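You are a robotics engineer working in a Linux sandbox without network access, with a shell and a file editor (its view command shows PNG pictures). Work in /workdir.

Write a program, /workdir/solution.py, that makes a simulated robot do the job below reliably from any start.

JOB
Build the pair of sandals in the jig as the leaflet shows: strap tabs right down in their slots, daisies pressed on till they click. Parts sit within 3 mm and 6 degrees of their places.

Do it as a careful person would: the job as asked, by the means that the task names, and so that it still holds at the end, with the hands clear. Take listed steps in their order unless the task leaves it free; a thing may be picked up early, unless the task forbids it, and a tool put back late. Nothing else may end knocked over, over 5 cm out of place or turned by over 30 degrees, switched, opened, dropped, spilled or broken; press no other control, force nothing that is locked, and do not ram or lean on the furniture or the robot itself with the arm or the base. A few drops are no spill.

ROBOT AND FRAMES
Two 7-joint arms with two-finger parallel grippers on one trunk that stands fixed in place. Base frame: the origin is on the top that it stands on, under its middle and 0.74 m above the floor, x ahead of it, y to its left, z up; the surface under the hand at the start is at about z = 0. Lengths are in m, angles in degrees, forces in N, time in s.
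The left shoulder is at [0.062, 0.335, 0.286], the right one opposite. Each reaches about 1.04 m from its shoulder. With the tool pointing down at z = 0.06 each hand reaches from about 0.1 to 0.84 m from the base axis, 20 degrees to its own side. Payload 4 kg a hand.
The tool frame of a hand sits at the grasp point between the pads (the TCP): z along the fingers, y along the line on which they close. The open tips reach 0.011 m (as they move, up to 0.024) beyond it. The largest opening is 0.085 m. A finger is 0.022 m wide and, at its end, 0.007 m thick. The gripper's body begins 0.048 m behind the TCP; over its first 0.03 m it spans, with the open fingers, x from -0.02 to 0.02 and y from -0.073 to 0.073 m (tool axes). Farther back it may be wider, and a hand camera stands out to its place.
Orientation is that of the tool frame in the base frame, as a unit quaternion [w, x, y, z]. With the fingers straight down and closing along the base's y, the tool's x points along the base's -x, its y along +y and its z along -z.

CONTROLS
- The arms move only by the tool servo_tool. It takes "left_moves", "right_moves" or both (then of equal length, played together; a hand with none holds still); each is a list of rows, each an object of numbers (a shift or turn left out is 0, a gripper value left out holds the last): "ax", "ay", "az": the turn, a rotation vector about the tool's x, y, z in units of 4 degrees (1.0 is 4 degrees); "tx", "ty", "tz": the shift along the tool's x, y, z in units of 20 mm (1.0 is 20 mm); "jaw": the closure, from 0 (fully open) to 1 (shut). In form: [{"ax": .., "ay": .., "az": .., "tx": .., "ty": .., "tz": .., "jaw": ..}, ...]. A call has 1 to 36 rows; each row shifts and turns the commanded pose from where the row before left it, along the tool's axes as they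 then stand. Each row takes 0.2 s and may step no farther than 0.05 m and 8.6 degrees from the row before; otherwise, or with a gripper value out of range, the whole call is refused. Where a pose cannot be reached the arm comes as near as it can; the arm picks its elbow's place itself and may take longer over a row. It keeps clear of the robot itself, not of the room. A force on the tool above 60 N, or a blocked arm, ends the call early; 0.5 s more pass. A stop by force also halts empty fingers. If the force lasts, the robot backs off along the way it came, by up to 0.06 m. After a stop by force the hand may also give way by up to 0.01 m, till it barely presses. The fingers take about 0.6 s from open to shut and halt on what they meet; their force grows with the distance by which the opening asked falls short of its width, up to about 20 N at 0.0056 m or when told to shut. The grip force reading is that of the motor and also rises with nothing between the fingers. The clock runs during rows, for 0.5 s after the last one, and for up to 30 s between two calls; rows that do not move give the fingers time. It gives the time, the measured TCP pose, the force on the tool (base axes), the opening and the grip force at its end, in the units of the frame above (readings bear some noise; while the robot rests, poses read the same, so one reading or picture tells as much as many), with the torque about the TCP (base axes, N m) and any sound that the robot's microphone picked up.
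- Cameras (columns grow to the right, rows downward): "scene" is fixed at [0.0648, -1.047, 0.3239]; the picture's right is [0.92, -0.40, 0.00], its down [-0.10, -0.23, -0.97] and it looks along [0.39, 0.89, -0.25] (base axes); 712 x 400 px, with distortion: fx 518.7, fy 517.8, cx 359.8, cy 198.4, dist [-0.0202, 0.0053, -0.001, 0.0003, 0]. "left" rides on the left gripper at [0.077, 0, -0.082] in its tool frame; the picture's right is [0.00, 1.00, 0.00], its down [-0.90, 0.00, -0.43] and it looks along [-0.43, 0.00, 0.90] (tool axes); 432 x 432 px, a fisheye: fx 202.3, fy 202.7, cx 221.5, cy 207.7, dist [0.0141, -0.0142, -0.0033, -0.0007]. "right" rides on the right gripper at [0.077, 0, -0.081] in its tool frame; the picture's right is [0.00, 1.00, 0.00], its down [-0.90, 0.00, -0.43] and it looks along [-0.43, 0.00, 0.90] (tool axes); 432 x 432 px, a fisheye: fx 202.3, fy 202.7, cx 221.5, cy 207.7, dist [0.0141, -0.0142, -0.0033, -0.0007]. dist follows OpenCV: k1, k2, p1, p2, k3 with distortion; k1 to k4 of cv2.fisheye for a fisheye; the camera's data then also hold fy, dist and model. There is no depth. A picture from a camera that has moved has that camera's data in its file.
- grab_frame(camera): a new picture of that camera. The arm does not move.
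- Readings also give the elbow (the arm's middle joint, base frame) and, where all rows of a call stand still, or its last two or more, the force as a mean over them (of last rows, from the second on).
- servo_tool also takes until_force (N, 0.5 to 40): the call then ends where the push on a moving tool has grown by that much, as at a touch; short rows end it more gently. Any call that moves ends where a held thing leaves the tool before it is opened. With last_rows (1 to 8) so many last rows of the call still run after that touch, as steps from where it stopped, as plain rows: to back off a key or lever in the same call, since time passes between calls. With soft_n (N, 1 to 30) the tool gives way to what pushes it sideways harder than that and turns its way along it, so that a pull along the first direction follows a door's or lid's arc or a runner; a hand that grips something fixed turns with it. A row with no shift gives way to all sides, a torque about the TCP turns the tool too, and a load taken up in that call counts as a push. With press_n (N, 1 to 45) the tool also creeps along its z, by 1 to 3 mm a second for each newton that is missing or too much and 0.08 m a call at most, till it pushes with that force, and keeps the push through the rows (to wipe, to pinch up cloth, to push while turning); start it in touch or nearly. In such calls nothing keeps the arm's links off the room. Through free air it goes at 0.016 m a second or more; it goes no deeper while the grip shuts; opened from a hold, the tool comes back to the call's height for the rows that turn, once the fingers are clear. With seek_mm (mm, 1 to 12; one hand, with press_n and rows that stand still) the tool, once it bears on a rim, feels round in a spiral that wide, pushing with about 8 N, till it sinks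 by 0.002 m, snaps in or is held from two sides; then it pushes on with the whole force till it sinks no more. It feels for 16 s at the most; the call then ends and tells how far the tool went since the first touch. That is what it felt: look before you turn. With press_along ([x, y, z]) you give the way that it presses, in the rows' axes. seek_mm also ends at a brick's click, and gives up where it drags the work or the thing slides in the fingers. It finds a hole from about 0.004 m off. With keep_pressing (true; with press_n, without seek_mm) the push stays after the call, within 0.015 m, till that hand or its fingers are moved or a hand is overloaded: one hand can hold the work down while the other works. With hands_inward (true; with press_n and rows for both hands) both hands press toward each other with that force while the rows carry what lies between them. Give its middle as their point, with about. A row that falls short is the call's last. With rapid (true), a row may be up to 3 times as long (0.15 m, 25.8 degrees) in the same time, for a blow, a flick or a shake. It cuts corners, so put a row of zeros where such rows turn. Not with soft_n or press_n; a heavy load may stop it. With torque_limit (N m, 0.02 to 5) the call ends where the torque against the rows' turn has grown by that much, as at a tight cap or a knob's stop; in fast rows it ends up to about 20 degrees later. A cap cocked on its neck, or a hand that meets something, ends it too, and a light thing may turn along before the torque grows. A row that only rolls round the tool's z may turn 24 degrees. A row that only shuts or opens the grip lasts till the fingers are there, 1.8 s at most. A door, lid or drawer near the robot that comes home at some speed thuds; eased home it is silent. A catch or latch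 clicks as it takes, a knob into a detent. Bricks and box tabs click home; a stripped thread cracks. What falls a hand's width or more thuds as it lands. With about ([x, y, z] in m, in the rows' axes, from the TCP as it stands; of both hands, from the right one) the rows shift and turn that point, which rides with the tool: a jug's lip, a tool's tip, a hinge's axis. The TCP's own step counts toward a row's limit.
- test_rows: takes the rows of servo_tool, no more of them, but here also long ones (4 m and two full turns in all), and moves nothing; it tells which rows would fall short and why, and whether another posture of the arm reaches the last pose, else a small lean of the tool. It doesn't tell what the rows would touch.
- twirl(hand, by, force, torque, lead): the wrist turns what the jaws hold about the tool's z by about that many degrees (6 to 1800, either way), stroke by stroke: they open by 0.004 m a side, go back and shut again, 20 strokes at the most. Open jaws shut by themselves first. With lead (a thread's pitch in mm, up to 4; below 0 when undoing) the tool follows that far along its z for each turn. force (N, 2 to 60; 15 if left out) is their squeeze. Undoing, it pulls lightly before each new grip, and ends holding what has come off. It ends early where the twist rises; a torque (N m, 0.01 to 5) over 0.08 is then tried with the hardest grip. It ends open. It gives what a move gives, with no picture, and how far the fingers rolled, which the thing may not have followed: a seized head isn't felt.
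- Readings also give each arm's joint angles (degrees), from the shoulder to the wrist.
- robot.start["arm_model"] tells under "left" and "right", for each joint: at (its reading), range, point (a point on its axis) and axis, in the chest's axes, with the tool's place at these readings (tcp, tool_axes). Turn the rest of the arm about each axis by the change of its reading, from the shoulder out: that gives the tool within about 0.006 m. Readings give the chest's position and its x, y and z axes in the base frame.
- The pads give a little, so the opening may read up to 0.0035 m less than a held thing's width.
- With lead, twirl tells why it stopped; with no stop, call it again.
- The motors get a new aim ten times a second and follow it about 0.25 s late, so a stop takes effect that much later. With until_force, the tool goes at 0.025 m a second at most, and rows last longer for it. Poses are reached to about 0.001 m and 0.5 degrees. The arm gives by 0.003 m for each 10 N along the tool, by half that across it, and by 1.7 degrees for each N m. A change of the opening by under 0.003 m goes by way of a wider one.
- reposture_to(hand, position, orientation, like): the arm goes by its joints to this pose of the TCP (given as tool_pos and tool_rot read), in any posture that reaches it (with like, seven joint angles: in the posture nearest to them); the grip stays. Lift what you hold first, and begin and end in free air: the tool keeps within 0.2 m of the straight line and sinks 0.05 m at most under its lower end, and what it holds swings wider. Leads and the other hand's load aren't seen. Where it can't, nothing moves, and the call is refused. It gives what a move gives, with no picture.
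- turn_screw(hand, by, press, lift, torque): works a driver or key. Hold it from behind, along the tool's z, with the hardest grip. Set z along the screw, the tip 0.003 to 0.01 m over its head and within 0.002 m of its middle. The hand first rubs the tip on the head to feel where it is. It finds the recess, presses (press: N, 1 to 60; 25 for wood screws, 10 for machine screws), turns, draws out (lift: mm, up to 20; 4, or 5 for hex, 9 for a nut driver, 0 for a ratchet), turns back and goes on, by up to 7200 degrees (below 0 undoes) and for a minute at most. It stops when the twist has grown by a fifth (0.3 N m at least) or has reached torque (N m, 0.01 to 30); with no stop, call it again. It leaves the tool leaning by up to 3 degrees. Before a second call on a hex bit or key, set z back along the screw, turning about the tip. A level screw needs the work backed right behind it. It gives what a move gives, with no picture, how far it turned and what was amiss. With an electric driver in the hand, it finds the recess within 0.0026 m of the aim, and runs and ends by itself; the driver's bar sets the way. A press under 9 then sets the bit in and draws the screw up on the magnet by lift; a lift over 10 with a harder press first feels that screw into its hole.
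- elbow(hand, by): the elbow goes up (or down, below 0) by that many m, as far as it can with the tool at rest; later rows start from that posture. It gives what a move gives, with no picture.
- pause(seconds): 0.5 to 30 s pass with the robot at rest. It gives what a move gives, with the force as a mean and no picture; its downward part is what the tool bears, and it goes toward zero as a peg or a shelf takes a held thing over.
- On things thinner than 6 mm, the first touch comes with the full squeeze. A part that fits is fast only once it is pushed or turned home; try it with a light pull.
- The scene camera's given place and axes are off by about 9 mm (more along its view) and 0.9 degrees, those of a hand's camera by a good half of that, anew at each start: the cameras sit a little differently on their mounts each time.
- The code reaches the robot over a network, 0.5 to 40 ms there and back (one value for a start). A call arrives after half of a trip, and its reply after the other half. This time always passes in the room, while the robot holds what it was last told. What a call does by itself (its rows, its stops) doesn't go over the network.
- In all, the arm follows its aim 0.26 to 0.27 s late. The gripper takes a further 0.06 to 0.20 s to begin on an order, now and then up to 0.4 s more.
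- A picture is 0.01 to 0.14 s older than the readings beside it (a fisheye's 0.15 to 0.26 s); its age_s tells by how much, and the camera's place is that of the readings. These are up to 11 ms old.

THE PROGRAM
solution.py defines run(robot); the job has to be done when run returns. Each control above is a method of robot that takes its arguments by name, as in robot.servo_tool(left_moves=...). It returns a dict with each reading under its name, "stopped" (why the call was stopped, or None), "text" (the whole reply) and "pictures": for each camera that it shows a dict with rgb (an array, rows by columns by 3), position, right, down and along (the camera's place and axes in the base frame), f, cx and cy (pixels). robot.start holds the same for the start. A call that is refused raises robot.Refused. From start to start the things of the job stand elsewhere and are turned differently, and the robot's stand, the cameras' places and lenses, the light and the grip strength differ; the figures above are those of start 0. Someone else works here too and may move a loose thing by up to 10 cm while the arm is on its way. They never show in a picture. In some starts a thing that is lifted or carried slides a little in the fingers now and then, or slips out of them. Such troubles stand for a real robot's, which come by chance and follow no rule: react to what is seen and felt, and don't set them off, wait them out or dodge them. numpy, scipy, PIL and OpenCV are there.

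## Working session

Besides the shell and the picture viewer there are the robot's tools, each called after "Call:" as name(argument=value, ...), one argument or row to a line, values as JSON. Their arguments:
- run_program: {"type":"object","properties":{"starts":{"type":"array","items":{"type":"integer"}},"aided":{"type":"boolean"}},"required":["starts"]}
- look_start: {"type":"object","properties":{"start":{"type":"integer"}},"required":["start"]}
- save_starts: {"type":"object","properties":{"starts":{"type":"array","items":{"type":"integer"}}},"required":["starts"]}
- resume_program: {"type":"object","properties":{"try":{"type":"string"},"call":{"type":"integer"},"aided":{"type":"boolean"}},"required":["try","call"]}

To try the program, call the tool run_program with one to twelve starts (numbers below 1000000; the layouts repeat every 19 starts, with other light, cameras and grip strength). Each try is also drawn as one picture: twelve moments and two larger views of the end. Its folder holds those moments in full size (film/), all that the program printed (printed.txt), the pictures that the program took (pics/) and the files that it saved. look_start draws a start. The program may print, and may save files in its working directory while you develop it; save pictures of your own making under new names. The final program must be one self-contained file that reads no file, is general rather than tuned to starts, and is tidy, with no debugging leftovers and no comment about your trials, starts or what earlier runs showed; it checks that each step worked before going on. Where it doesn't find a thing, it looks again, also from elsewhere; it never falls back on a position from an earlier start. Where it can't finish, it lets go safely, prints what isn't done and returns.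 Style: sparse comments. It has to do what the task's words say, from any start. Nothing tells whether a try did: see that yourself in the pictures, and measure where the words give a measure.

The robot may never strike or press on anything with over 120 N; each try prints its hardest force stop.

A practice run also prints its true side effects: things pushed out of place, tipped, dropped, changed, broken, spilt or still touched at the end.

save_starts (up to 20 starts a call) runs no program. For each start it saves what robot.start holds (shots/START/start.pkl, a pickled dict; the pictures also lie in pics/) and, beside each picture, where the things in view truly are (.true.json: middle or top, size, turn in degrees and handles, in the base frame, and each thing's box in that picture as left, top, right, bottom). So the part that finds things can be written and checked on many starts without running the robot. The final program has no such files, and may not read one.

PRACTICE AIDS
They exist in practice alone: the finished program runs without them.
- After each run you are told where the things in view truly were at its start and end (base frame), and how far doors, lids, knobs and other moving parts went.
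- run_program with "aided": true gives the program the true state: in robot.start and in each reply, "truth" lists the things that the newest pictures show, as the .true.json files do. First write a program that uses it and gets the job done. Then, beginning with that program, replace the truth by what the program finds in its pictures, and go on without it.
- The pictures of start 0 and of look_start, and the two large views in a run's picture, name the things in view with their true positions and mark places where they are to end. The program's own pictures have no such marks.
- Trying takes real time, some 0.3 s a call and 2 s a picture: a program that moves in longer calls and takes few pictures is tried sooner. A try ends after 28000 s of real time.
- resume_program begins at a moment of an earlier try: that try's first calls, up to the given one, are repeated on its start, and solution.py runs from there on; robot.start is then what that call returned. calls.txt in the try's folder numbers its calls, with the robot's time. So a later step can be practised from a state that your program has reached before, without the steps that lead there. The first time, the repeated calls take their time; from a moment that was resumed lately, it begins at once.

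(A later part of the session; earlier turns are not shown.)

```bash
cd /workdir && cat src/20_vision.py src/30_find.py
```

```text
# ---------------------------------------------------------------- pictures

# Ranges of redness, yellowness and lightness, logarithmic and relative to the grey board.
MATERIALS = {
    "print": ((-0.3, 0.08), (-0.8, -0.14), (-1.3, 0.4)),
    "board": ((-0.1, 0.1), (-0.12, 0.12), (-0.5, 0.2)),
    "plate": ((-0.1, 0.13), (-0.14, 0.12), (0.08, 2)),
    "wood": ((-0.12, 0.15), (0.2, 0.9), (-1, 0.5)),
    "sole": ((-0.06, 0.2), (-0.12, 0.2), (-4, -0.4)),
    "cork": ((-0.04, 0.22), (0.26, 1.0), (-0.9, 0.4)),
    "footbed": ((-0.1, 0.12), (-0.06, 0.24), (0.03, 2)),
    "layer": ((-0.1, 0.22), (-0.06, 1.0), (-0.6, 2)),
    "strap": ((0.25, 4), (-0.5, 0.6), (-4, 2)),
    "toe strap": ((0.6, 4), (-0.5, 0.6), (-4, -0.2)),
    "instep strap": ((0.28, 0.78), (-0.5, 0.3), (-4, 2)),
    "petal": ((-0.1, 0.14), (-0.12, 0.2), (-0.7, 2)),
    "yolk": ((-1.5, -0.07), (0.33, 4), (-1.8, 2)),
}
SOFTNESS = np.array([0.05, 0.06, 0.25])
CAMERA = shift(0.0769, 0, -0.0815) @ turn("y", -25.49) @ turn("z", 90)


def likeness(tones, material):
    low, high = np.transpose(MATERIALS[material])
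    inside = np.minimum(tones - low, high - tones) / SOFTNESS
    return np.clip(0.5 + inside, 0, 1).prod(-1)


def sample(image, pixels, interpolation=cv2.INTER_LINEAR):
    return cv2.remap(image, np.ascontiguousarray(pixels, np.float32), None, interpolation)


def reported_pose(picture):
    axes = np.transpose([picture["right"], picture["down"], picture["along"]])
    return make_pose(Rotation.from_matrix(axes).as_matrix(), picture["position"])


def grey_of(pixels):
    """The logarithmic colour of the board, from pixels that also show warmer things."""
    logs = np.log(np.vstack([part.reshape(-1, 3) for part in pixels]) + 6)
    logs = logs[logs[:, 1] > np.median(logs[:, 1]) - 0.5]
    order = np.argsort(logs[:, 0] - logs[:, 2])
    return np.median(logs[order[len(order) // 5:len(order) // 2]], 0)


class Mount:
    """A hand camera's stated pose in the tool frame, the error of that, and its colour cast."""

    def __init__(self, picture, tool_position):
        ahead = (reported_pose(picture) @ inverse(CAMERA))[:3, 3] - tool_position
        self.stated = CAMERA @ shift(z=ahead @ picture["along"])
        self.error = np.eye(4)
        self.grey = None


class Shot:
    """A picture from a hand's fisheye camera."""

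    def __init__(self, picture, mount, opening):
        self.rgb = np.asarray(picture["rgb"], np.float32)
        self.focal = np.array([picture["f"], picture["fy"]])
        self.centre = np.array([picture["cx"], picture["cy"]])
        self.bend = np.r_[picture["dist"][::-1], 1]
        self.mount, self.opening, self.reported = mount, opening, reported_pose(picture)

    @property
    def tool(self):
        return self.reported @ inverse(self.mount.stated)

    @property
    def pose(self):
        return self.reported @ self.mount.error

    @property
    def eye(self):
        return self.pose[:3, 3]

    def taken_from(self, tool):
        other = copy(self)
        other.reported = tool @ self.mount.stated
        return other

    def middle_colours(self):
        x, y = self.centre.astype(int)
        return self.rgb[y - 140:y + 20, x - 150:x + 150]

    def colours(self, points):
        return sample(self.rgb, self.project(points)[None])[0][self.shows(points)]

    def project(self, points, pose=None):
        local = transform(inverse(self.pose if pose is None else pose), points)
        off_axis = np.linalg.norm(local[..., :2], axis=-1) + 1e-12
        angle = np.minimum(np.arctan2(off_axis, local[..., 2]), 1.3)
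        scale = angle * np.polyval(self.bend, angle ** 2) / off_axis
        return local[..., :2] * scale[..., None] * self.focal + self.centre

    def rays(self, pixels):
        flat = (pixels - self.centre) / self.focal
        bent = angle = np.linalg.norm(flat, axis=-1, keepdims=True) + 1e-12
        for _ in range(5):
            angle = bent / np.polyval(self.bend, np.minimum(angle, 1.3) ** 2)
        local = np.concatenate([flat / bent * np.sin(angle), np.cos(angle)], -1)
        return local @ self.pose[:3, :3].T

    def tones(self, rgb):
        red, green, blue = np.moveaxis(np.log(np.maximum(rgb, 0) + 6) - self.mount.grey, -1, 0)
        glare = np.clip(rgb[..., 1] - 235, 0, 20) / 200
        return np.stack([red - green + 0.65 * (blue - green), green - blue, green + glare], -1)

    def shows(self, points, things=()):
        """Which points are in the picture and hidden neither by the hand nor by the things."""
        pixels = self.project(points)
        seen = np.linalg.norm((pixels - self.centre) / self.focal, axis=1) < 1.04
        seen &= ((pixels > 4) & (pixels < np.array(self.rgb.shape[1::-1]) - 5)).all(1)
        for body in hand_things(self.tool, self.opening)[:2]:
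            seen[seen] = ~body.blocks(self.eye, points[seen])
        for thing in things:
            ends = points[seen] + 3 * MM * unit(self.eye - points[seen])
            seen[seen] = ~thing.blocks(self.eye, ends)
        return seen


# ---------------------------------------------------------------- fitting shapes to edges

def visible_edges(shot, shape, edges, pose, others):
    """The edge points that this picture should show, their pixels and outward normals."""
    eye = transform(inverse(pose), shot.eye)
    sight = unit(eye - edges.rows[:, 0])
    first, second = (sight * edges.rows[:, 2]).sum(1), (sight * edges.rows[:, 3]).sum(1)
    keep = first * second < 0 if edges.style == "silhouette" else first > 0.25
    points, tangents, face, flank = np.moveaxis(edges.rows[keep], 1, 0)
    outward = unit(np.cross(tangents, sight[keep]))
    guide = face + flank if edges.style == "silhouette" else flank
    outward *= np.sign((outward * guide).sum(1))[:, None]
    pixel = np.linalg.norm(eye - points, axis=1, keepdims=True) / shot.focal[0]
    keep = np.ones(len(points), bool)
    for margin in (-3, 3):
        way = outward if edges.style == "silhouette" else flank
        keep[keep] = shot.shows(transform(pose, (points + margin * pixel * way)[keep]), others)
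    if edges.style == "silhouette":
        for margin in (0.3, 2.5):
            beside = (points + margin * pixel * outward)[keep]
            keep[keep] = ~shape.blocks(eye, eye + 4 * (beside - eye))
    points, tangents, outward = points[keep], tangents[keep], outward[keep]
    pixels = shot.project(transform(pose, points))
    normals = unit(shot.project(transform(pose, points + 1e-4 * tangents)) - pixels)[:, ::-1] * (1, -1)
    beside = shot.project(transform(pose, points + 1e-4 * outward)) - pixels
    return points, pixels, normals * np.sign((normals * beside).sum(1))[:, None]


def find_edges(shot, edges, pixels, normals, reach):
    """Offsets along the normals to the most fitting step in the picture, and which are sound."""
    steps = np.arange(-reach - 3, reach + 3.01, 0.5)
    rgb = sample(shot.rgb, pixels[:, None] + normals[:, None] * steps[:, None], cv2.INTER_CUBIC)
    tones = shot.tones(ndimage.gaussian_filter1d(rgb, 0.8, axis=1))
    alike = likeness(tones, edges.material)
    inner, outer = np.roll(alike, 3, 1), np.roll(alike, -4, 1)
    slope = np.gradient(tones, 0.5, axis=1)
    if edges.style == "hole":
        strength = -slope[..., 2] * 0.5
    elif edges.material == "strap":
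        strength = -slope[..., 0] * 2
    elif edges.material == "yolk":
        strength = -slope[..., 1]
    elif edges.material in ("sole", "print"):
        strength = slope[..., 2] + np.abs(slope[..., 1])
    else:
        strength = np.linalg.norm(slope * (2, 1.5, 1), axis=2)
    strength = np.maximum(strength, 0)
    score = strength / (strength + 0.12) * (0.1 + 0.9 * inner) * (1 - 0.6 * outer)
    score *= 1 - 0.4 * (steps / (reach + 1)) ** 2
    peak = (strength >= np.roll(strength, 1, 1)) & (strength >= np.roll(strength, -1, 1))
    score *= peak & (np.abs(steps) <= reach)
    rows, best = np.arange(len(pixels)), score.argmax(1).clip(6, len(steps) - 7)

    # Blur mixes light, not pixel values, so the exact place is taken in linear light.
    light = (np.maximum(rgb, 0) / 255) ** 2.2
    contrast = light[rows, best + 4] - light[rows, best - 4]
    rise = ndimage.gaussian_filter1d((light * contrast[:, None]).sum(2), 1.3, axis=1, order=1)
    top = best - 2 + rise[rows[:, None], best[:, None] + np.arange(-2, 3)].argmax(1)
    a, b, c = rise[rows, top - 1], rise[rows, top], rise[rows, top + 1]
    fraction = np.clip(0.5 * (a - c) / np.minimum(a - 2 * b + c, -1e-12), -0.5, 0.5)
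    return steps[top] + 0.5 * fraction, score[rows, best] > 0.12


def match_edges(shot, shape, pose, reach, others=()):
    """Model points with the pixels and normals of their edges, and how many were looked for."""
    matches, expected = [np.zeros((0, 7))], 0
    for edges in shape.edges_on_end if 60 < lean(pose) < 120 else shape.edges:
        points, pixels, normals = visible_edges(shot, shape, edges, pose, others)
        if len(points):
            offsets, sound = find_edges(shot, edges, pixels, normals, reach)
            matches.append(np.c_[points, pixels + normals * offsets[:, None], normals][sound])
            expected += len(points)
    return np.vstack(matches), expected


def misses(shot, matches, pose, camera=None):
    pixels = shot.project(transform(pose, matches[:, :3]), camera)
    return ((pixels - matches[:, 3:5]) * matches[:, 5:]).sum(1)


def leeway(across, up, tilt, yaw):
    """How far a pose may plausibly be off, from mm and degrees."""
    return np.array([across * MM, across * MM, up * MM, tilt * DEG, tilt * DEG, yaw * DEG])


LOOSE = leeway(30, 10, 15, 30)
LYING = leeway(30, 0.02, 0.01, 30)


class Fit:
    """Draws a shape onto its edges in the pictures; quality is the share of them that agree.

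    The spread is in base axes about the shape's middle, or in the given frame.
    """

    def __init__(self, shape, shots, guess, spread=LOOSE, reaches=(6, 3, 2), others=(), frame=None):
        frame = shift(*transform(guess, shape.middle)) if frame is None else frame
        local = inverse(frame) @ guess
        self.pose, change = guess, np.zeros(6)

        def posed(change):
            return frame @ make_pose(rotation_matrix(change[3:]), change[:3]) @ local

        def errors(change):
            pose = posed(change)
            return np.hstack([misses(shot, matches, pose) for shot, (matches, _) in zip(shots, found)])

        for reach in reaches:
            found = [match_edges(shot, shape, self.pose, reach, others) for shot in shots]
            for scale in (0.6, 0.4, 0.25, 0.2):
                miss = errors(change)
                slope = np.transpose([errors(change + 1e-5 * d) - miss for d in np.eye(6)]) / 1e-5
                weighted = slope.T / (1 + (miss / (scale * reach)) ** 2) / reach
                change -= np.linalg.solve(weighted @ slope + np.diag(spread ** -2),
                                          weighted @ miss + change * spread ** -2)
            self.pose = posed(change)
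        self.count = sum(expected for _, expected in found)
        self.quality = np.exp(-errors(change) ** 2).sum() / max(self.count, 30)


def calibrate(mount, shots, jig):
    """Finds how the camera sits on the hand from several views of the jig's footprints."""
    shape, values = shape_of("jig"), np.zeros(9)
    spread = np.r_[leeway(8, 8, 1, 1), 0.05, 0.05, 0.5]

    def poses(values):
        return nudged(np.eye(4), values), nudged(jig, np.r_[values[6:8], 0, 0, 0, values[8]])

    def errors(values):
        error, pose = poses(values)
        return np.concatenate([misses(shot, matches, pose, shot.reported @ error)
                               for shot, (matches, _) in zip(shots, found)] + [values / spread])

    for reach in (24, 12, 5, 2.5, 2):
        found = [match_edges(shot, shape, poses(values)[1], reach) for shot in shots]
        values = least_squares(errors, values, loss="cauchy", f_scale=reach / 6, x_scale=MM).x
        mount.error = poses(values)[0]
    quality = np.exp(-errors(values) ** 2).sum() / max(sum(n for _, n in found), 300)
    return poses(values)[1], quality


# ---------------------------------------------------------------- finding things

Patch = namedtuple("Patch", "eye sight axes points")


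def steps_in(tones, faint=0.01):
    """Edge strength as a complex number whose angle is twice that of the edge's normal."""
    dx, dy = np.gradient(tones * np.float32((2, 2, 1)), axis=(0, 1))
    return ((dx + 1j * dy) ** 2).sum(2) / ((dx ** 2 + dy ** 2).sum(2) + faint)


def cork_in(tones):
    """Cork has the colour of the table, but is speckled where wood has a grain."""
    dx, dy = np.gradient(tones[..., 2])
    total = ndimage.gaussian_filter(dx ** 2 + dy ** 2, 2)
    aligned = np.abs(ndimage.gaussian_filter((dx + 1j * dy) ** 2, 2))
    speckle = np.sqrt(np.abs(total - aligned))
    return likeness(tones, "cork") * np.minimum(0.25 + 20 * speckle, 1)


class Plan:
    """The pictures laid over each other on a level plane."""

    CELL = 2.5 * MM
    CORNER = np.array([0.0, -0.9])
    CELLS = (360, 720)

    def __init__(self, shots, height, screens=()):
        self.height = height
        cells = np.moveaxis(np.indices(self.CELLS), 0, -1)
        points = at_height((self.CORNER + cells * self.CELL).reshape(-1, 2), height)
        self.points = points.reshape(*self.CELLS, 3)
        sparse = self.points[2::4, 2::4]
        self.views = []
        for shot in shots:
            seen = shot.shows(sparse.reshape(-1, 3), screens).reshape(sparse.shape[:2])
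            detail = (shot.eye[2] - height) / np.linalg.norm(sparse - shot.eye, axis=2) ** 3
            weight = ndimage.binary_erosion(seen) * np.minimum(detail, 12) ** 3
            tones = shot.tones(sample(shot.rgb, shot.project(self.points)))
            self.views.append((tones.astype(np.float16), weight))

    def layers(self):
        for tones, weight in self.views:
            yield tones.astype(np.float32), weight.repeat(4, 0).repeat(4, 1)

    def blend(self, measure):
        total, weights = 0, 1e-9
        for tones, weight in self.layers():
            total, weights = total + weight * measure(tones), weights + weight
        return total / weights

    def material(self, name):
        return self.blend(lambda tones: likeness(tones, name))

    def best(self, measure):
        return reduce(np.maximum, (measure(tones) * (weight > 1) for tones, weight in self.layers()))

    @cached_property
    def steps(self):
        return ndimage.gaussian_filter(self.blend(steps_in), 1)

    def stencils(self, outline, angle, margin):
        """The turned outline's inside, a band round it, and its edge as `steps_in` gives it."""
        points = outline @ turn("z", angle)[:2, :2].T / self.CELL
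        half = (np.abs(points).max(0) + margin / self.CELL + 2).astype(int)
        inside = np.zeros(2 * half + 1, np.uint8)
        cv2.fillPoly(inside, [np.round((points + half)[:, ::-1] * 16).astype(np.int32)], 1, shift=4)
        away = cv2.distanceTransform(1 - inside, cv2.DIST_L2, 5) * self.CELL
        dx, dy = np.gradient(ndimage.gaussian_filter(inside.astype(float), 1))
        return [stencil / np.abs(stencil).sum()
                for stencil in (inside, (away > 0) & (away <= margin), (dx + 1j * dy) ** 2)]

    def best_poses(self, score, angles, count, spacing=8):
        """The poses at the highest peaks of score(angle), which is a layer of the plan."""
        scores = np.fromiter(map(score, angles), (np.float32, self.CELLS), len(angles))
        poses = []
        for _ in range(count):
            a, i, j = np.unravel_index(scores.argmax(), scores.shape)
            if poses and scores[a, i, j] < 0.1:
                break
            x, y = self.CORNER + np.array([i, j]) * self.CELL
            poses.append(shift(x, y, self.height) @ turn("z", angles[a]))
            alike = np.abs(wrap(np.array(angles) - angles[a])) < 60
            scores[alike, max(i - spacing, 0):i + spacing + 1, max(j - spacing, 0):j + spacing + 1] = 0
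        return poses

    def outlines(self, outline, layer, angles, count, margin=8 * MM):
        """Where the outline best encloses the layer."""
        def score(angle):
            inside, band, edge = self.stencils(outline, angle, margin)
            filled = correlate(layer, inside)
            return filled * (filled - correlate(layer, band) + 3 * correlate(self.steps, edge))
        return self.best_poses(score, angles, count, spacing=18)


def correlate(layer, stencil):
    if np.iscomplexobj(layer):
        return correlate(layer.real, stencil.real) + correlate(layer.imag, stencil.imag)
    return cv2.filter2D(np.ascontiguousarray(layer, np.float32), -1, stencil.astype(np.float32),
                        borderType=cv2.BORDER_CONSTANT)


def share_seen(shot, thing, screens):
    return shot.shows(transform(thing.pose, thing.shape.skin[::12]), screens).mean()


def best_shots(shots, thing, screens=(), count=3):
    """The pictures that show the thing in most detail."""
    details = [share_seen(shot, thing, screens) ** 2 / np.linalg.norm(shot.eye - thing.middle)
               for shot in shots]
    return [shots[i] for i in np.argsort(details)[::-1][:count] if details[i] > 0.4 * max(details)]


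def distinct(things):
    kept = []
    for thing in sorted(things, key=lambda thing: -thing.quality):
        if all(np.linalg.norm(thing.middle - other.middle) > 0.02 for other in kept):
            kept.append(thing)
    return kept


def strap_colour_match(strap, shots):
    """From 0 to 1: the toe strap is deep red, the instep strap pink."""
    points = transform(strap.pose, strap.shape.skin)
    tones = np.vstack([np.zeros(3)] + [shot.tones(shot.colours(points)) for shot in shots])
    deeper = np.percentile(tones[:, 0] - 0.25 * tones[:, 2], 65) - 0.86
    match = np.clip(0.75 + deeper / (0.3 if strap.kind == "toe strap" else -0.3), 0, 1)
    return match * min(1, 2 * likeness(tones, "strap").mean()) ** 2


def confirmed(candidates, shots, screens, spread=LOOSE):
    """The candidates fitted to the pictures, the best first and none twice."""
    for thing in candidates:
        views = best_shots(shots, thing, screens)
        reaches = (12, 6, 3, 2) if thing.kind == "jig" else (6, 4, 3, 2) if thing.side else (4, 3, 2, 2)
        if views:
            fit = Fit(thing.shape, views, thing.pose, spread, reaches, screens)
            thing.pose = fit.pose
            seen = sum(share_seen(view, thing, screens) for view in views)
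            thing.quality = fit.quality * min(1, seen / 0.8)
            if thing.kind in STRAPS:
                thing.quality *= strap_colour_match(thing, views)
    return distinct(candidates)


def find_jig(shots):
    top = THICKNESS["board"] + THICKNESS["jig"]
    plan = Plan(shots, top * MM)
    blue, plate = plan.material("print"), plan.material("plate")

    def score(angle):
        stencils = [plan.stencils((foot_outline(side) + (0, side * FOOT_APART)) * MM, angle, 0.012)
                    for side in (1, -1)]
        return sum(correlate(blue, inside - band) + correlate(plate, band - inside)
                   for inside, band, _ in stencils)

    place = plan.best_poses(score, range(0, 360, 4), 1)[0]
    jig = Thing("jig", levelled(place, THICKNESS["board"] * MM))
    return confirmed([jig], best_shots(shots, jig, count=1), (), LYING)[0]


def find_furniture(shots):
    """The board, the leaflet, and the wall that rises behind the table."""
    plan, above = Plan(shots, 0), Plan(shots, THICKNESS["board"] * MM)
    table = plan.best(lambda tones: likeness(tones, "wood"))

    def cover(kind, plan, layer):
        pose = plan.outlines(shape_of(kind).prisms[0].outline, layer, np.arange(-20, 20.1, 0.5), 1)[0]
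        return Thing(kind, levelled(pose, 0))

    board = cover("board", above, np.maximum(0.5 - table / 2, above.material("board")))
    board.pose = Fit(board.shape, shots, board.pose, LYING).pose
    local = transform(inverse(board.pose), plan.points)
    strip = (local[..., 0] > board.shape.most[0]) & (np.abs(local[..., 1]) < board.shape.most[1])
    widths = np.bincount((local[strip][:, 0] / plan.CELL).astype(int), table[strip])
    near = np.argmax(widths[:-6] - widths[6:]) * plan.CELL
    edge = near + widths[round(near / plan.CELL):][:8].sum() / widths.max() * plan.CELL
    leaflet = cover("leaflet", plan, (1 - table) * strip * (local[..., 0] < edge))
    return board, leaflet, Thing("wall", board.pose @ shift(x=edge))


def layer_guesses(kind, side, shots, screens, height):
    plan = Plan(shots, height + THICKNESS[kind] * MM, screens)
    layer = plan.blend(cork_in) if kind == "cork" else plan.material(kind)
    places = plan.outlines(foot_outline(side) * MM, layer, range(0, 360, 6), 6)
    return [levelled(place, height) for place in places]


def daisy_guesses(shots, screens, height):
    plan = Plan(shots, height + 7 * MM, screens)
    (heart, _, _), (_, ring, _), (_, around, edge) = (
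        plan.stencils(circle(0, 0, radius * MM), 0, 5.2 * MM) for radius in (2.5, 4.5, 12.3))

    def flower(tones):
        blue = tones[..., 2] - tones[..., 1]
        white = correlate(blue, ring)
        uneven = np.sqrt(np.abs(correlate(blue ** 2, ring) - white ** 2))
        contrast = np.minimum(white - correlate(blue, heart), 2 * (white - correlate(blue, around)))
        return (np.tanh(contrast.clip(0) / (uneven + 0.05)) * correlate(likeness(tones, "petal"), ring)
                * correlate(steps_in(tones, 0.003), edge))

    score = (plan.blend(flower) + plan.best(flower)) / 2
    places = plan.best_poses(lambda _: score, [0], 6)
    return [levelled(place, height) @ turn("z", yaw) @ face
            for place, yaw, face in product(places, (0, 15, 30), (np.eye(4), FACE_DOWN))]


def colour_patch(kind, shot, place):
    """The strap's colour near the place, as points on a plane across the line of sight."""
    sight = place - shot.eye
    axes = np.linalg.svd(sight[None])[2][1:]
    own, glossy = (likeness(shot.tones(shot.rgb), name) > 0.4 for name in (kind, "strap"))
    rays = shot.rays(np.argwhere(ndimage.binary_closing(own, iterations=8) & glossy)[:, ::-1])
    points = rays @ axes.T * (sight @ sight) / np.maximum(rays @ sight, 1e-6)[:, None]
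    points = points[np.linalg.norm(points, axis=1) < 0.06]
    return Patch(shot.eye, sight, axes, points[::1 + len(points) // 130])


def pull_to_patches(patches, middles, arms):
    """For each cloud of arms about its middle: a shift and turn toward the patches, and its misfit."""
    normal, pull, cost = np.diag([0.1] * 3 + [4e-5] * 3), 0, 0
    for eye, sight, axes, points in patches:
        offsets = arms + middles[:, None] - eye
        drawn = offsets @ axes.T * ((sight @ sight) / (offsets @ sight))[..., None]
        gaps = (drawn ** 2).sum(2)[..., None] - 2 * drawn @ points.T + (points ** 2).sum(1)
        nearest = np.arange(len(arms))[:, None], gaps.argmin(1)
        miss = np.hstack([points[gaps.argmin(2)] - drawn, points - drawn[nearest]])
        levers = np.cross(np.hstack([arms, arms[nearest]])[:, :, None], axes)
        slope = np.concatenate([np.broadcast_to(axes, levers.shape), levers], 3)
        size = np.linalg.norm(miss, axis=2)
        weight = np.clip(size / (2 * MM) - 0.7, 0.02, 1) / (1 + (size / 0.012) ** 2) / size.shape[1]
        normal = normal + np.einsum("hpai,hpaj->hij", slope * weight[..., None, None], slope)
        pull = pull + np.einsum("hpai,hpa->hi", slope, miss * weight[..., None])
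        cost = cost + np.clip(size, 2 * MM, 10 * MM).mean(1)
    return np.linalg.solve(normal, pull[..., None])[..., 0] * 1.3, cost


def strap_poses(kind, shots, place):
    """Poses in which a strap near the place best covers the patches of its colour."""
    patches = [colour_patch(kind, shot, place) for shot in shots]
    patches = [patch for patch in patches if len(patch.points) > 20]
    if not patches:
        return []
    shape = shape_of(kind)
    whole = shape.skin[::len(shape.skin) // 120]
    tabs_hidden = np.maximum(whole, (-1, -1, TAB_LENGTH * MM))
    rests = [(tabs_hidden, "y", 0), (whole, "x", 90), (whole, "x", -90),
             *((whole, "y", tilt) for tilt in (0, 90, 180, 270))]
    points, turns = map(np.array, zip(*(
        (skin - shape.middle, (turn("z", yaw) @ turn(axis, tilt))[:3, :3])
        for skin, axis, tilt in rests for yaw in range(0, 180, 45))))
    middles = np.tile(place, (len(turns), 1))
    for _ in range(25):
        change, cost = pull_to_patches(patches, middles, points @ turns.transpose(0, 2, 1))
        middles = middles + change[:, :3]
        turns = Rotation.from_rotvec(change[:, 3:]).as_matrix() @ turns
    best = {*np.argsort(cost)[:3], *(4 * np.arange(len(rests)) + cost.reshape(-1, 4).argmin(1))}
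    return [make_pose(turns[i], middles[i]) @ shift(*-shape.middle) for i in best]


def strap_guesses(kind, shots, screens, height):
    plan = Plan(shots, height + 0.025, screens)
    amount = 4 * ndimage.gaussian_filter(plan.material(kind), 0.022 / plan.CELL)
    amount *= amount == ndimage.maximum_filter(amount, 9)
    guesses = []
    for place in plan.best_poses(lambda _: amount, [0], 5):
        views = best_shots(shots, Thing(kind, levelled(place, height)), screens)
        guesses += strap_poses(kind, views, place[:3, 3])
    return guesses


def find_parts(kind, side, shots, screens, height=6 * MM):
    """All parts of a kind that rest at about that height, the surest first."""
    if kind in STRAPS:
        guesses = strap_guesses(kind, shots, screens, height)
    elif kind == "daisy":
        guesses = daisy_guesses(shots, [screen for screen in screens if not screen.side], height)
    else:
        guesses = layer_guesses(kind, side, shots, screens, height)
    return confirmed([Thing(kind, pose, side) for pose in guesses], shots, screens)


def variants(part, shots):
    """Other poses that the part may have if it was not fitted well."""
    if part.kind in STRAPS:
        return strap_poses(part.kind, shots, part.middle)
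    if part.kind == "daisy":
        poses = [shift(*part.middle) @ turn("z", yaw) @ turn("x", tilt) @ shift(*-part.shape.middle)
                 for tilt, yaw in [(0, 0), *product((30, 78), range(0, 360, 45))]]
        return [pose @ turn("z", yaw) @ face
                for pose, yaw, face in product([part.pose] + poses, (0, 22.5), (np.eye(4), FACE_DOWN))]
    hinges = [shift(0, y, THICKNESS[part.kind] * MM) for y in (-0.03, 0.03)]
    tilts = [turn("x", roll) for roll in (-45, -30, -15, 15, 30, 45)] + [turn("y", 8), turn("y", -8)]
    return [part.pose @ hinge @ tilt @ inverse(hinge) for hinge, tilt in product(hinges, tilts)]


def polished(part, shots, screens):
    while part.quality < 0.8:
        poses = [part.pose] + variants(part, best_shots(shots, part, screens))
        best = confirmed([Thing(part.kind, pose, part.side) for pose in poses], shots, screens)[0]
        if best.quality < part.quality + 0.05:
            return max(part, best, key=lambda thing: thing.quality)
        part = best
    return part


def find_pair(kind, shots, screens):
    """The two loose parts of a kind, as far as the pictures show them."""
    sides = SIDES.values() if kind in THICKNESS else [0]
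    found = [part for side in sides for part in find_parts(kind, side, shots, screens)[:3]]
    found = distinct(polished(part, shots, screens) for part in found if part.quality > 0.3)[:2]
    return found[:1] if abs(sum(part.side for part in found)) == 2 else found
```

```bash
cd /workdir && cat src/70_task.py && python3 - <<'E'
from PIL import Image
import glob
fs=sorted(f for f in glob.glob('runs/032_start173/pics/*.png') if 'scene' not in f)
W=Image.new('RGB',(432*4,432*2))
for i,f in enumerate(fs):
    W.paste(Image.open(f),(432*(i%4),432*(i//4)))
W.save('v/a.png'); print(fs)
E
```

```text
# ---------------------------------------------------------------- the job

# What each part sits on, and how far it sinks from its first touch.
Step = namedtuple("Step", "base depth")
STEPS = {
    "sole": Step("print", 8 * MM),
    "cork": Step("sole", 20 * MM),
    "footbed": Step("cork", 4 * MM),
    "toe strap": Step("footbed", TAB_LENGTH * MM),
    "instep strap": Step("footbed", TAB_LENGTH * MM),
    "daisy": Step("toe strap", (STUD_TOP - STUD_FOOT) * MM),
}
OFFSETS = [(0, 0), (0, 0), *circle(0, 0, 1.3 * MM, 6)]
# A camera that shows the board brighter than this is dazzled; its hand only fetches for the other.
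GLARING = np.log(236)
HEIGHTS = (0.006, 0.026, 0.05, 0.08)
PAD_PLAY = 1.5


class Disarray(Setback):
    """What has been built so far may have moved."""


def seats(kind, side):
    """The equally good poses of a part in the frame of what it sits on."""
    top = THICKNESS.get(STEPS[kind].base, STUD_FOOT)
    if kind == "daisy":
        return [shift(z=top * MM) @ turn("z", yaw) for yaw in range(0, 360, 45)]
    if kind in STRAPS:
        x, y = STRAPS[kind]["place"]
        seat = shift(x * MM, y * side * MM, (top - TAB_LENGTH) * MM)
        return [seat, seat @ turn("z", 180)]
    return [shift(z=top * MM)]


class Job:
    def __init__(self, robot):
        self.scene = Scene()
        self.arms = {side: Worker(robot, name, self.scene) for name, side in SIDES.items()}
        for side, arm in self.arms.items():
            arm.partner = self.arms[-side]

    def missing(self):
        return [step for step in product(STEPS, SIDES.values()) if step not in self.scene.built]

    def base(self, kind, side):
        return self.scene.built[STEPS[kind].base, side]

    def goals(self, kind, side):
        return [self.base(kind, side).pose @ seat for seat in seats(kind, side)]

    def nearest_goal(self, part, side):
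        return min(self.goals(part.kind, side), key=lambda goal: apart(goal, part.pose)[1])

    def half(self, side):
        """On which of the robot's sides that sandal lies."""
        return side if self.scene.jig.pose[1, 1] > -0.3 else -side

    def close_ups(self, thing, side):
        """Two pictures of the thing, and the arm that took them with the other out of its way."""
        divide = self.scene.jig.middle[1] - 0.15 * self.half(side)
        nearer = self.arms[1 if thing.middle[1] > divide else -1]
        for arm in sorted((nearer, nearer.partner), key=lambda arm: arm.dazzled):
            with suppress(Setback):
                arm.partner.park()
                return arm, arm.close_ups(thing)
        return nearer, []

    def look_for_jig(self):
        arms = self.arms.values()
        shots = [arm.shot for arm in arms]
        for y, z in ((0.4, 0.3), (0.2, 0.33), (0.55, 0.33)):
            for arm in arms:
                arm.move(placed(arm.pose, x=0.4, z=0.36))
                arm.unwind(0.45, y * arm.side, z)
                shots.append(arm.look())
                own = [shot for shot in shots if shot.mount is arm.mount]
                arm.mount.grey = grey_of(shot.middle_colours() for shot in own)
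            self.scene.jig = find_jig(shots)
            log("jig", show(self.scene.jig.pose), self.scene.jig.quality)  #dbg
            if self.scene.jig.quality > 0.4:
                return shots
        raise Setback("the jig is not to be found")

    def prepare(self):
        scene, arms = self.scene, self.arms.values()
        shots = self.look_for_jig()
        for arm in arms:
            arm.partner.park()
            shots += self.calibrate(arm)
            if arm.dazzled:
                shots = [shot for shot in shots if shot.mount is not arm.mount]
        if not shots:
            raise Setback("neither hand's camera gives a usable picture")
        shots += self.overview()
        scene.board, scene.leaflet, wall = find_furniture(shots)
        scene.fixtures.append(wall)
        for side in SIDES.values():
            place = shift(0, side * FOOT_APART * MM, THICKNESS["jig"] * MM)
            scene.built["print", side] = Thing("print", scene.jig.pose @ place, side)
        log("furniture", [show(thing.pose) for thing in (scene.board, scene.leaflet, wall)])  #dbg
        for kind in STEPS:
            scene.loose += find_pair(kind, shots, [scene.leaflet])
            log("survey", kind, [(part.side, show(part.pose), "%.2f" % part.quality) for part in scene.loose if part.kind == kind])  #dbg

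    def calibrate(self, arm):
        jig, shots = self.scene.jig, []
        for swing in (0, 20):
            for out, height, twist, pitch in ((0.04, 0.19, -75, 0), (0.11, 0.2, 0, -20),
                                              (0.04, 0.19, 85, 0), (0.14, 0.35, 30, 0)):
                yaw = turn("z", arm.bearing(jig.middle) + twist * arm.side + swing)
                eye = shift(*jig.pose[:2, 3]) @ yaw @ shift(out, 0, height)
                tool = eye @ DOWN @ turn("y", pitch) @ shift(*-CAMERA[:3, 3])
                arm.follow(arm.sweep([arm.pose, tool]), still=3)
                shots.append(arm.look())
            ring = at_height(along_outline(1.2 * jig.shape.prisms[0].outline, 5 * MM)[0], 0)
            arm.mount.grey = grey_of(shot.colours(transform(jig.pose, ring)) for shot in shots)
            pose, quality = calibrate(arm.mount, shots, jig.pose)
            log("calibrated", show(pose), quality)  #dbg
            arm.dazzled = arm.mount.grey.mean() > max(GLARING, arm.partner.mount.grey.mean())
            if quality > SURE or arm.dazzled:
                jig.pose = pose if quality > SURE else jig.pose
                return shots
            arm.mount.error = np.eye(4)
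            jig.pose = max(jig, find_jig(shots), key=lambda thing: thing.quality).pose
        arm.dazzled = True
        return shots

    def overview(self, nearer=0.0):
        """Pictures of the whole table: each hand takes its half, and a dazzled hand's half too."""
        shots = []
        for arm in (arm for arm in reversed(self.arms.values()) if not arm.dazzled):
            middle = self.scene.jig.pose[1, 3] * arm.side - 2 * nearer
            places = [(0.42, middle + 0.52, 0.25, -75, 0), (0.52, middle + 0.36, 0.31, 0, 0),
                      (0.42, middle + 0.22, 0.25, 75, 0)]
            if arm.partner.dazzled:
                places += [(0.44, -0.05, 0.22, -45, 20), (0.36, -0.24, 0.2, -80, 40),
                           (0.5, -0.24, 0.2, -45, 40)]
            arm.partner.park()
            for x, y, z, yaw, pitch in reversed(places):
                tool = pointing_down(x - nearer, y * arm.side, z, yaw * arm.side) @ turn("y", pitch)
                with suppress(Setback):
                    arm.travel(tool, WIDEST)
                shots.append(arm.look())
        return shots

    def refind_jig(self, arm, side):
        """Finds a sandal's top layer again and carries the jig and the rest along with it."""
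        scene = self.scene
        mark = [scene.built[kind, side] for kind in THICKNESS if (kind, side) in scene.built][-1]
        shots, height = arm.views(mark, 3, 0.33), mark.pose[2, 3]
        found = [thing for thing in find_parts(mark.kind, mark.side, shots, (), height)
                 if abs(thing.pose[2, 3] - height) < 4 * MM]
        if found and found[0].quality > SURE and apart(found[0].pose, mark.pose)[0] > 4 * MM:
            change = levelled(found[0].pose, 0) @ inverse(levelled(mark.pose, 0))
            log("JIG MOVED", show(change))  #dbg
            for thing in (scene.jig, *scene.built.values()):
                thing.pose = change @ thing.pose

    def measure(self, part, side, shots):
        """Updates the part's pose if the pictures show it about where it is thought to be."""
        others, goal = self.scene.things(part), self.nearest_goal(part, side)
        poses = [part.pose, goal] if apart(goal, part.pose)[0] < 0.03 else [part.pose]
        guesses = [Thing(part.kind, pose, part.side) for pose in poses]
        best = polished(confirmed(guesses, shots, others)[0], shots, others)
        if part.kind == "daisy" and lean(best.pose) < 7:
            best.pose = levelled(best.pose)
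            confirmed([best], shots, others, leeway(3, 3, 0.01, 5))
        note("locate", part, best, shots)  #dbg
        if (best.quality < (0.62 if part.kind == "daisy" else SURE)
                or not self.is_plausible(part, best, 6 * MM if best.quality < 0.8 else 0.05)):
            return False
        part.pose, part.quality = best.pose, best.quality
        return True

    def is_plausible(self, part, sighting, tolerance):
        """Whether what was seen rests on something and is not the part's twin."""
        scene = copy(self.scene)
        scene.leaflet = None
        twins = [thing for thing in scene.things(part) if thing.kind == part.kind]
        sunk = TAB_LENGTH * MM if part.kind in STRAPS else 0
        return (-sunk - tolerance < scene.room(sighting, 2 * tolerance, part) < tolerance
                and all(np.linalg.norm(twin.middle - sighting.middle) > 0.018 for twin in twins))

    def sightings(self, part, shots):
        """Where else in the pictures the part may be, the likeliest first."""
        def likely(things, least):
            return distinct(thing for thing in things
                            if thing.quality > least and self.is_plausible(part, thing, 0.018))

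        screens = [self.scene.leaflet, *self.scene.built.values()]
        found = chain(*(find_parts(part.kind, part.side, shots, screens, z) for z in HEIGHTS))
        found = likely((polished(thing, shots, screens) for thing in likely(found, 0.1)[:4]), 0.3)
        log("sightings", [(show(thing.pose), "%.2f" % thing.quality) for thing in found])  #dbg
        return found[:2]

    def searches(self, arm, part):
        """Sets of pictures that take in more and more of the table."""
        with suppress(Setback):
            arm.partner.park()
            yield arm.views(part, 3, 0.33)
        yield self.overview()
        yield self.overview(nearer=0.08)

    def locate(self, part, side):
        """Measures the part from close by, wherever it is, and returns the arm that did so."""
        arm, shots = self.close_ups(part, side)
        if shots and self.measure(part, side, shots):
            return arm
        expected, part.quality = part.pose, 0
        for views in filter(None, chain([shots], self.searches(arm, part))):
            for sighting in self.sightings(part, views):
                part.pose = sighting.pose
                arm, shots = self.close_ups(part, side)
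                if shots and self.measure(part, side, shots):
                    return arm
                part.pose = expected
        raise Setback(f"the {part.kind} is not to be found")

    def is_seated(self, part, side, shots):
        goal = self.nearest_goal(part, side)
        fit = Fit(part.shape, shots, goal, leeway(3, 3, 0.2, 5), others=self.scene.things(part))
        rise = (transform(fit.pose, part.shape.skin) - transform(goal, part.shape.skin))[:, 2]
        distance, angle = apart(levelled(fit.pose, goal[2, 3]), goal)
        note("seated rise %.1f" % (np.abs(rise).max() * 1e3), Thing(part.kind, goal, part.side), fit, shots)  #dbg
        close = distance < 3.5 * MM if part.kind == "daisy" else distance < 5 * MM and angle < 5
        seated = close and fit.quality > 0.45 and np.abs(rise).max() < 2.5 * MM
        if seated:
            part.pose = levelled(fit.pose, goal[2, 3])
        return seated

    def aim(self, arm, base, seat):
        """Holds the part beside its seat and measures both in one picture."""
        above = shift(z=STEPS[arm.held.kind].depth + 0.022) @ base.pose @ seat
        for tool in arm.vantages(base, above)[:9:4]:
            arm.travel(tool)
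            arm.see_grip()
            shots, others = [arm.shot], self.scene.things(base)
            fit = max((Fit(base.shape, shots, base.pose, leeway(10, 0.1, 0.01, 10), reaches, others)
                       for reaches in ((3, 2), (9, 6, 3, 2))), key=lambda fit: fit.quality)
            note("base", base, fit, shots)  #dbg
            if fit.quality > 0.45 and apart(fit.pose, base.pose)[0] < 8 * MM:
                base.pose = fit.pose
                return
        raise Disarray(f"the {base.kind} is no longer where it was")

    def insert(self, arm, seat, side):
        kind = arm.held.kind
        base = self.base(kind, side)
        for offset in OFFSETS:
            self.aim(arm, base, seat)
            if arm.press_home(shift(*offset) @ base.pose @ seat, STEPS[kind].depth):
                arm.release()
                if kind == "daisy" and not arm.clicked:
                    raise Setback("the daisy came off again")
                return
            log("RETRY")  #dbg
        raise Disarray(f"the {kind} does not go home")

    def square_daisy(self, side):
        """A daisy can spin on its stud; this turns a petal back toward the toe."""
        daisy = self.scene.built["daisy", side]
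        goal = self.nearest_goal(daisy, side)
        for _ in range(3):
            if apart(daisy.pose, goal)[1] < 3:
                return
            log("SQUARE", apart(daisy.pose, goal))  #dbg
            try:
                arm, grasp, _ = plan_move(self.scene, list(self.arms.values()), daisy, [goal])
                arm.clasp(daisy, grasp)
                angle = wrap(heading(goal) - heading(daisy.pose))
                arm.move(daisy.pose @ turn("z", angle + PAD_PLAY * np.sign(angle)) @ arm.grip)
                arm.release()
                self.is_seated(daisy, side, arm.close_ups(daisy))
            except Setback:
                self.recover()

    def pick_part(self, kind, side):
        """The loose part nearest to its side; one not seen so far is first looked for at the jig."""
        scene, own = self.scene, side if kind in THICKNESS else 0
        parts = [part for part in scene.loose if (part.kind, part.side) == (kind, own)]
        if not parts:
            parts = [Thing(kind, scene.jig.pose, own)]
            scene.loose += parts
        return max(parts, key=lambda part: self.half(side) * part.middle[1])

    def recover(self):
        for arm in self.arms.values():
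            arm.recover()

    def get_at(self, part, arms):
        """Pushes a hemmed-in part free; failing that, returns more grasps to try."""
        try:
            arm, tool, way = plan_push(self.scene, arms, part)
            log("PUSH", arm.name, show(tool), way * 1e3)  #dbg
            arm.shove(part, tool, way)
            return []
        except Setback:
            return list(islice(skewed_grasps(self.scene, arms, part), 20))

    def install(self, kind, side):
        part, failed, extra, setbacks = self.pick_part(kind, side), [], [], 0
        for _ in range(20):
            tried = []
            try:
                arm, goals = self.locate(part, side), self.goals(kind, side)
                arms = [arm, arm.partner]
                arm, grasp, target = plan_move(self.scene, arms, part, goals, failed, extra)
                tried = [(arm, grasp)]
                arm.take(part, grasp)
                if not any(target is goal for goal in goals):
                    arm.put_down(target)
                    if kind == "daisy" and 60 < lean(target) < 120:
                        arm.topple(part)
                    continue
                self.insert(arm, inverse(self.base(kind, side).pose) @ target, side)
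                if not any(self.is_seated(part, side, arm.close_ups(part)) for _ in range(2)):
                    raise Setback(f"the {kind} does not sit in its place")
                self.scene.loose.remove(part)
                self.scene.built[kind, side] = part
                return
            except Setback as setback:
                log("SETBACK", setback)  #dbg
                failed += tried
                setbacks += 1
                if setbacks == 10:
                    raise
                self.recover()
                if isinstance(setback, HemmedIn):
                    extra = self.get_at(part, arms)
                if isinstance(setback, Disarray):
                    with suppress(Setback):
                        self.refind_jig(arm, side)
                    self.review(side)
                    if self.missing()[0] != (kind, side):
                        return
        raise Setback(f"the {kind} cannot be turned the right way")

    def review(self, side):
        """Looks a sandal over and counts what is out of place as loose again."""
        built = self.scene.built
        parts = [built[kind, side] for kind in STEPS if (kind, side) in built]
        exposed = [part for part in parts if part.kind not in THICKNESS] or parts[-1:]
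        shots = exposed and self.close_ups(exposed[0], side)[1]
        for part in exposed:
            again = (self.close_ups(part, side)[1] for _ in range(2))
            checks = (views and self.is_seated(part, side, views) for views in chain([shots], again))
            if (STEPS[part.kind].base, side) not in built or not any(checks):
                log("UNSEATED", part.kind, side)  #dbg
                self.scene.loose.append(built.pop((part.kind, side)))

    def build(self):
        for _ in range(4 * len(STEPS)):
            log("=====", *self.missing()[0]); save_state(self)  #dbg
            self.install(*self.missing()[0])
            for side in () if self.missing() else SIDES.values():
                self.square_daisy(side)
                self.review(side)
            if not self.missing():
                return
        raise Setback("parts keep coming loose")


def run(robot):
    job = Job(robot)
    try:
        job.prepare()
        job.build()
        print("Both sandals are built.")
    except Exception as trouble:
        import traceback; log("STOPPED", traceback.format_exc())  #dbg
        names = {side: name for name, side in SIDES.items()}
        undone = ", ".join(f"{names[side]} {kind}" for kind, side in job.missing())
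        print(f"Stopped: {trouble}. Not done: {undone}.")
    for arm in job.arms.values():
        with suppress(Setback):
            arm.recover()
            arm.park()
['runs/032_start173/pics/000_left.png', 'runs/032_start173/pics/000_right.png', 'runs/032_start173/pics/005_left.png', 'runs/032_start173/pics/010_right.png', 'runs/032_start173/pics/015_left.png', 'runs/032_start173/pics/020_right.png', 'runs/032_start173/pics/025_left.png', 'runs/032_start173/pics/030_right.png']
```

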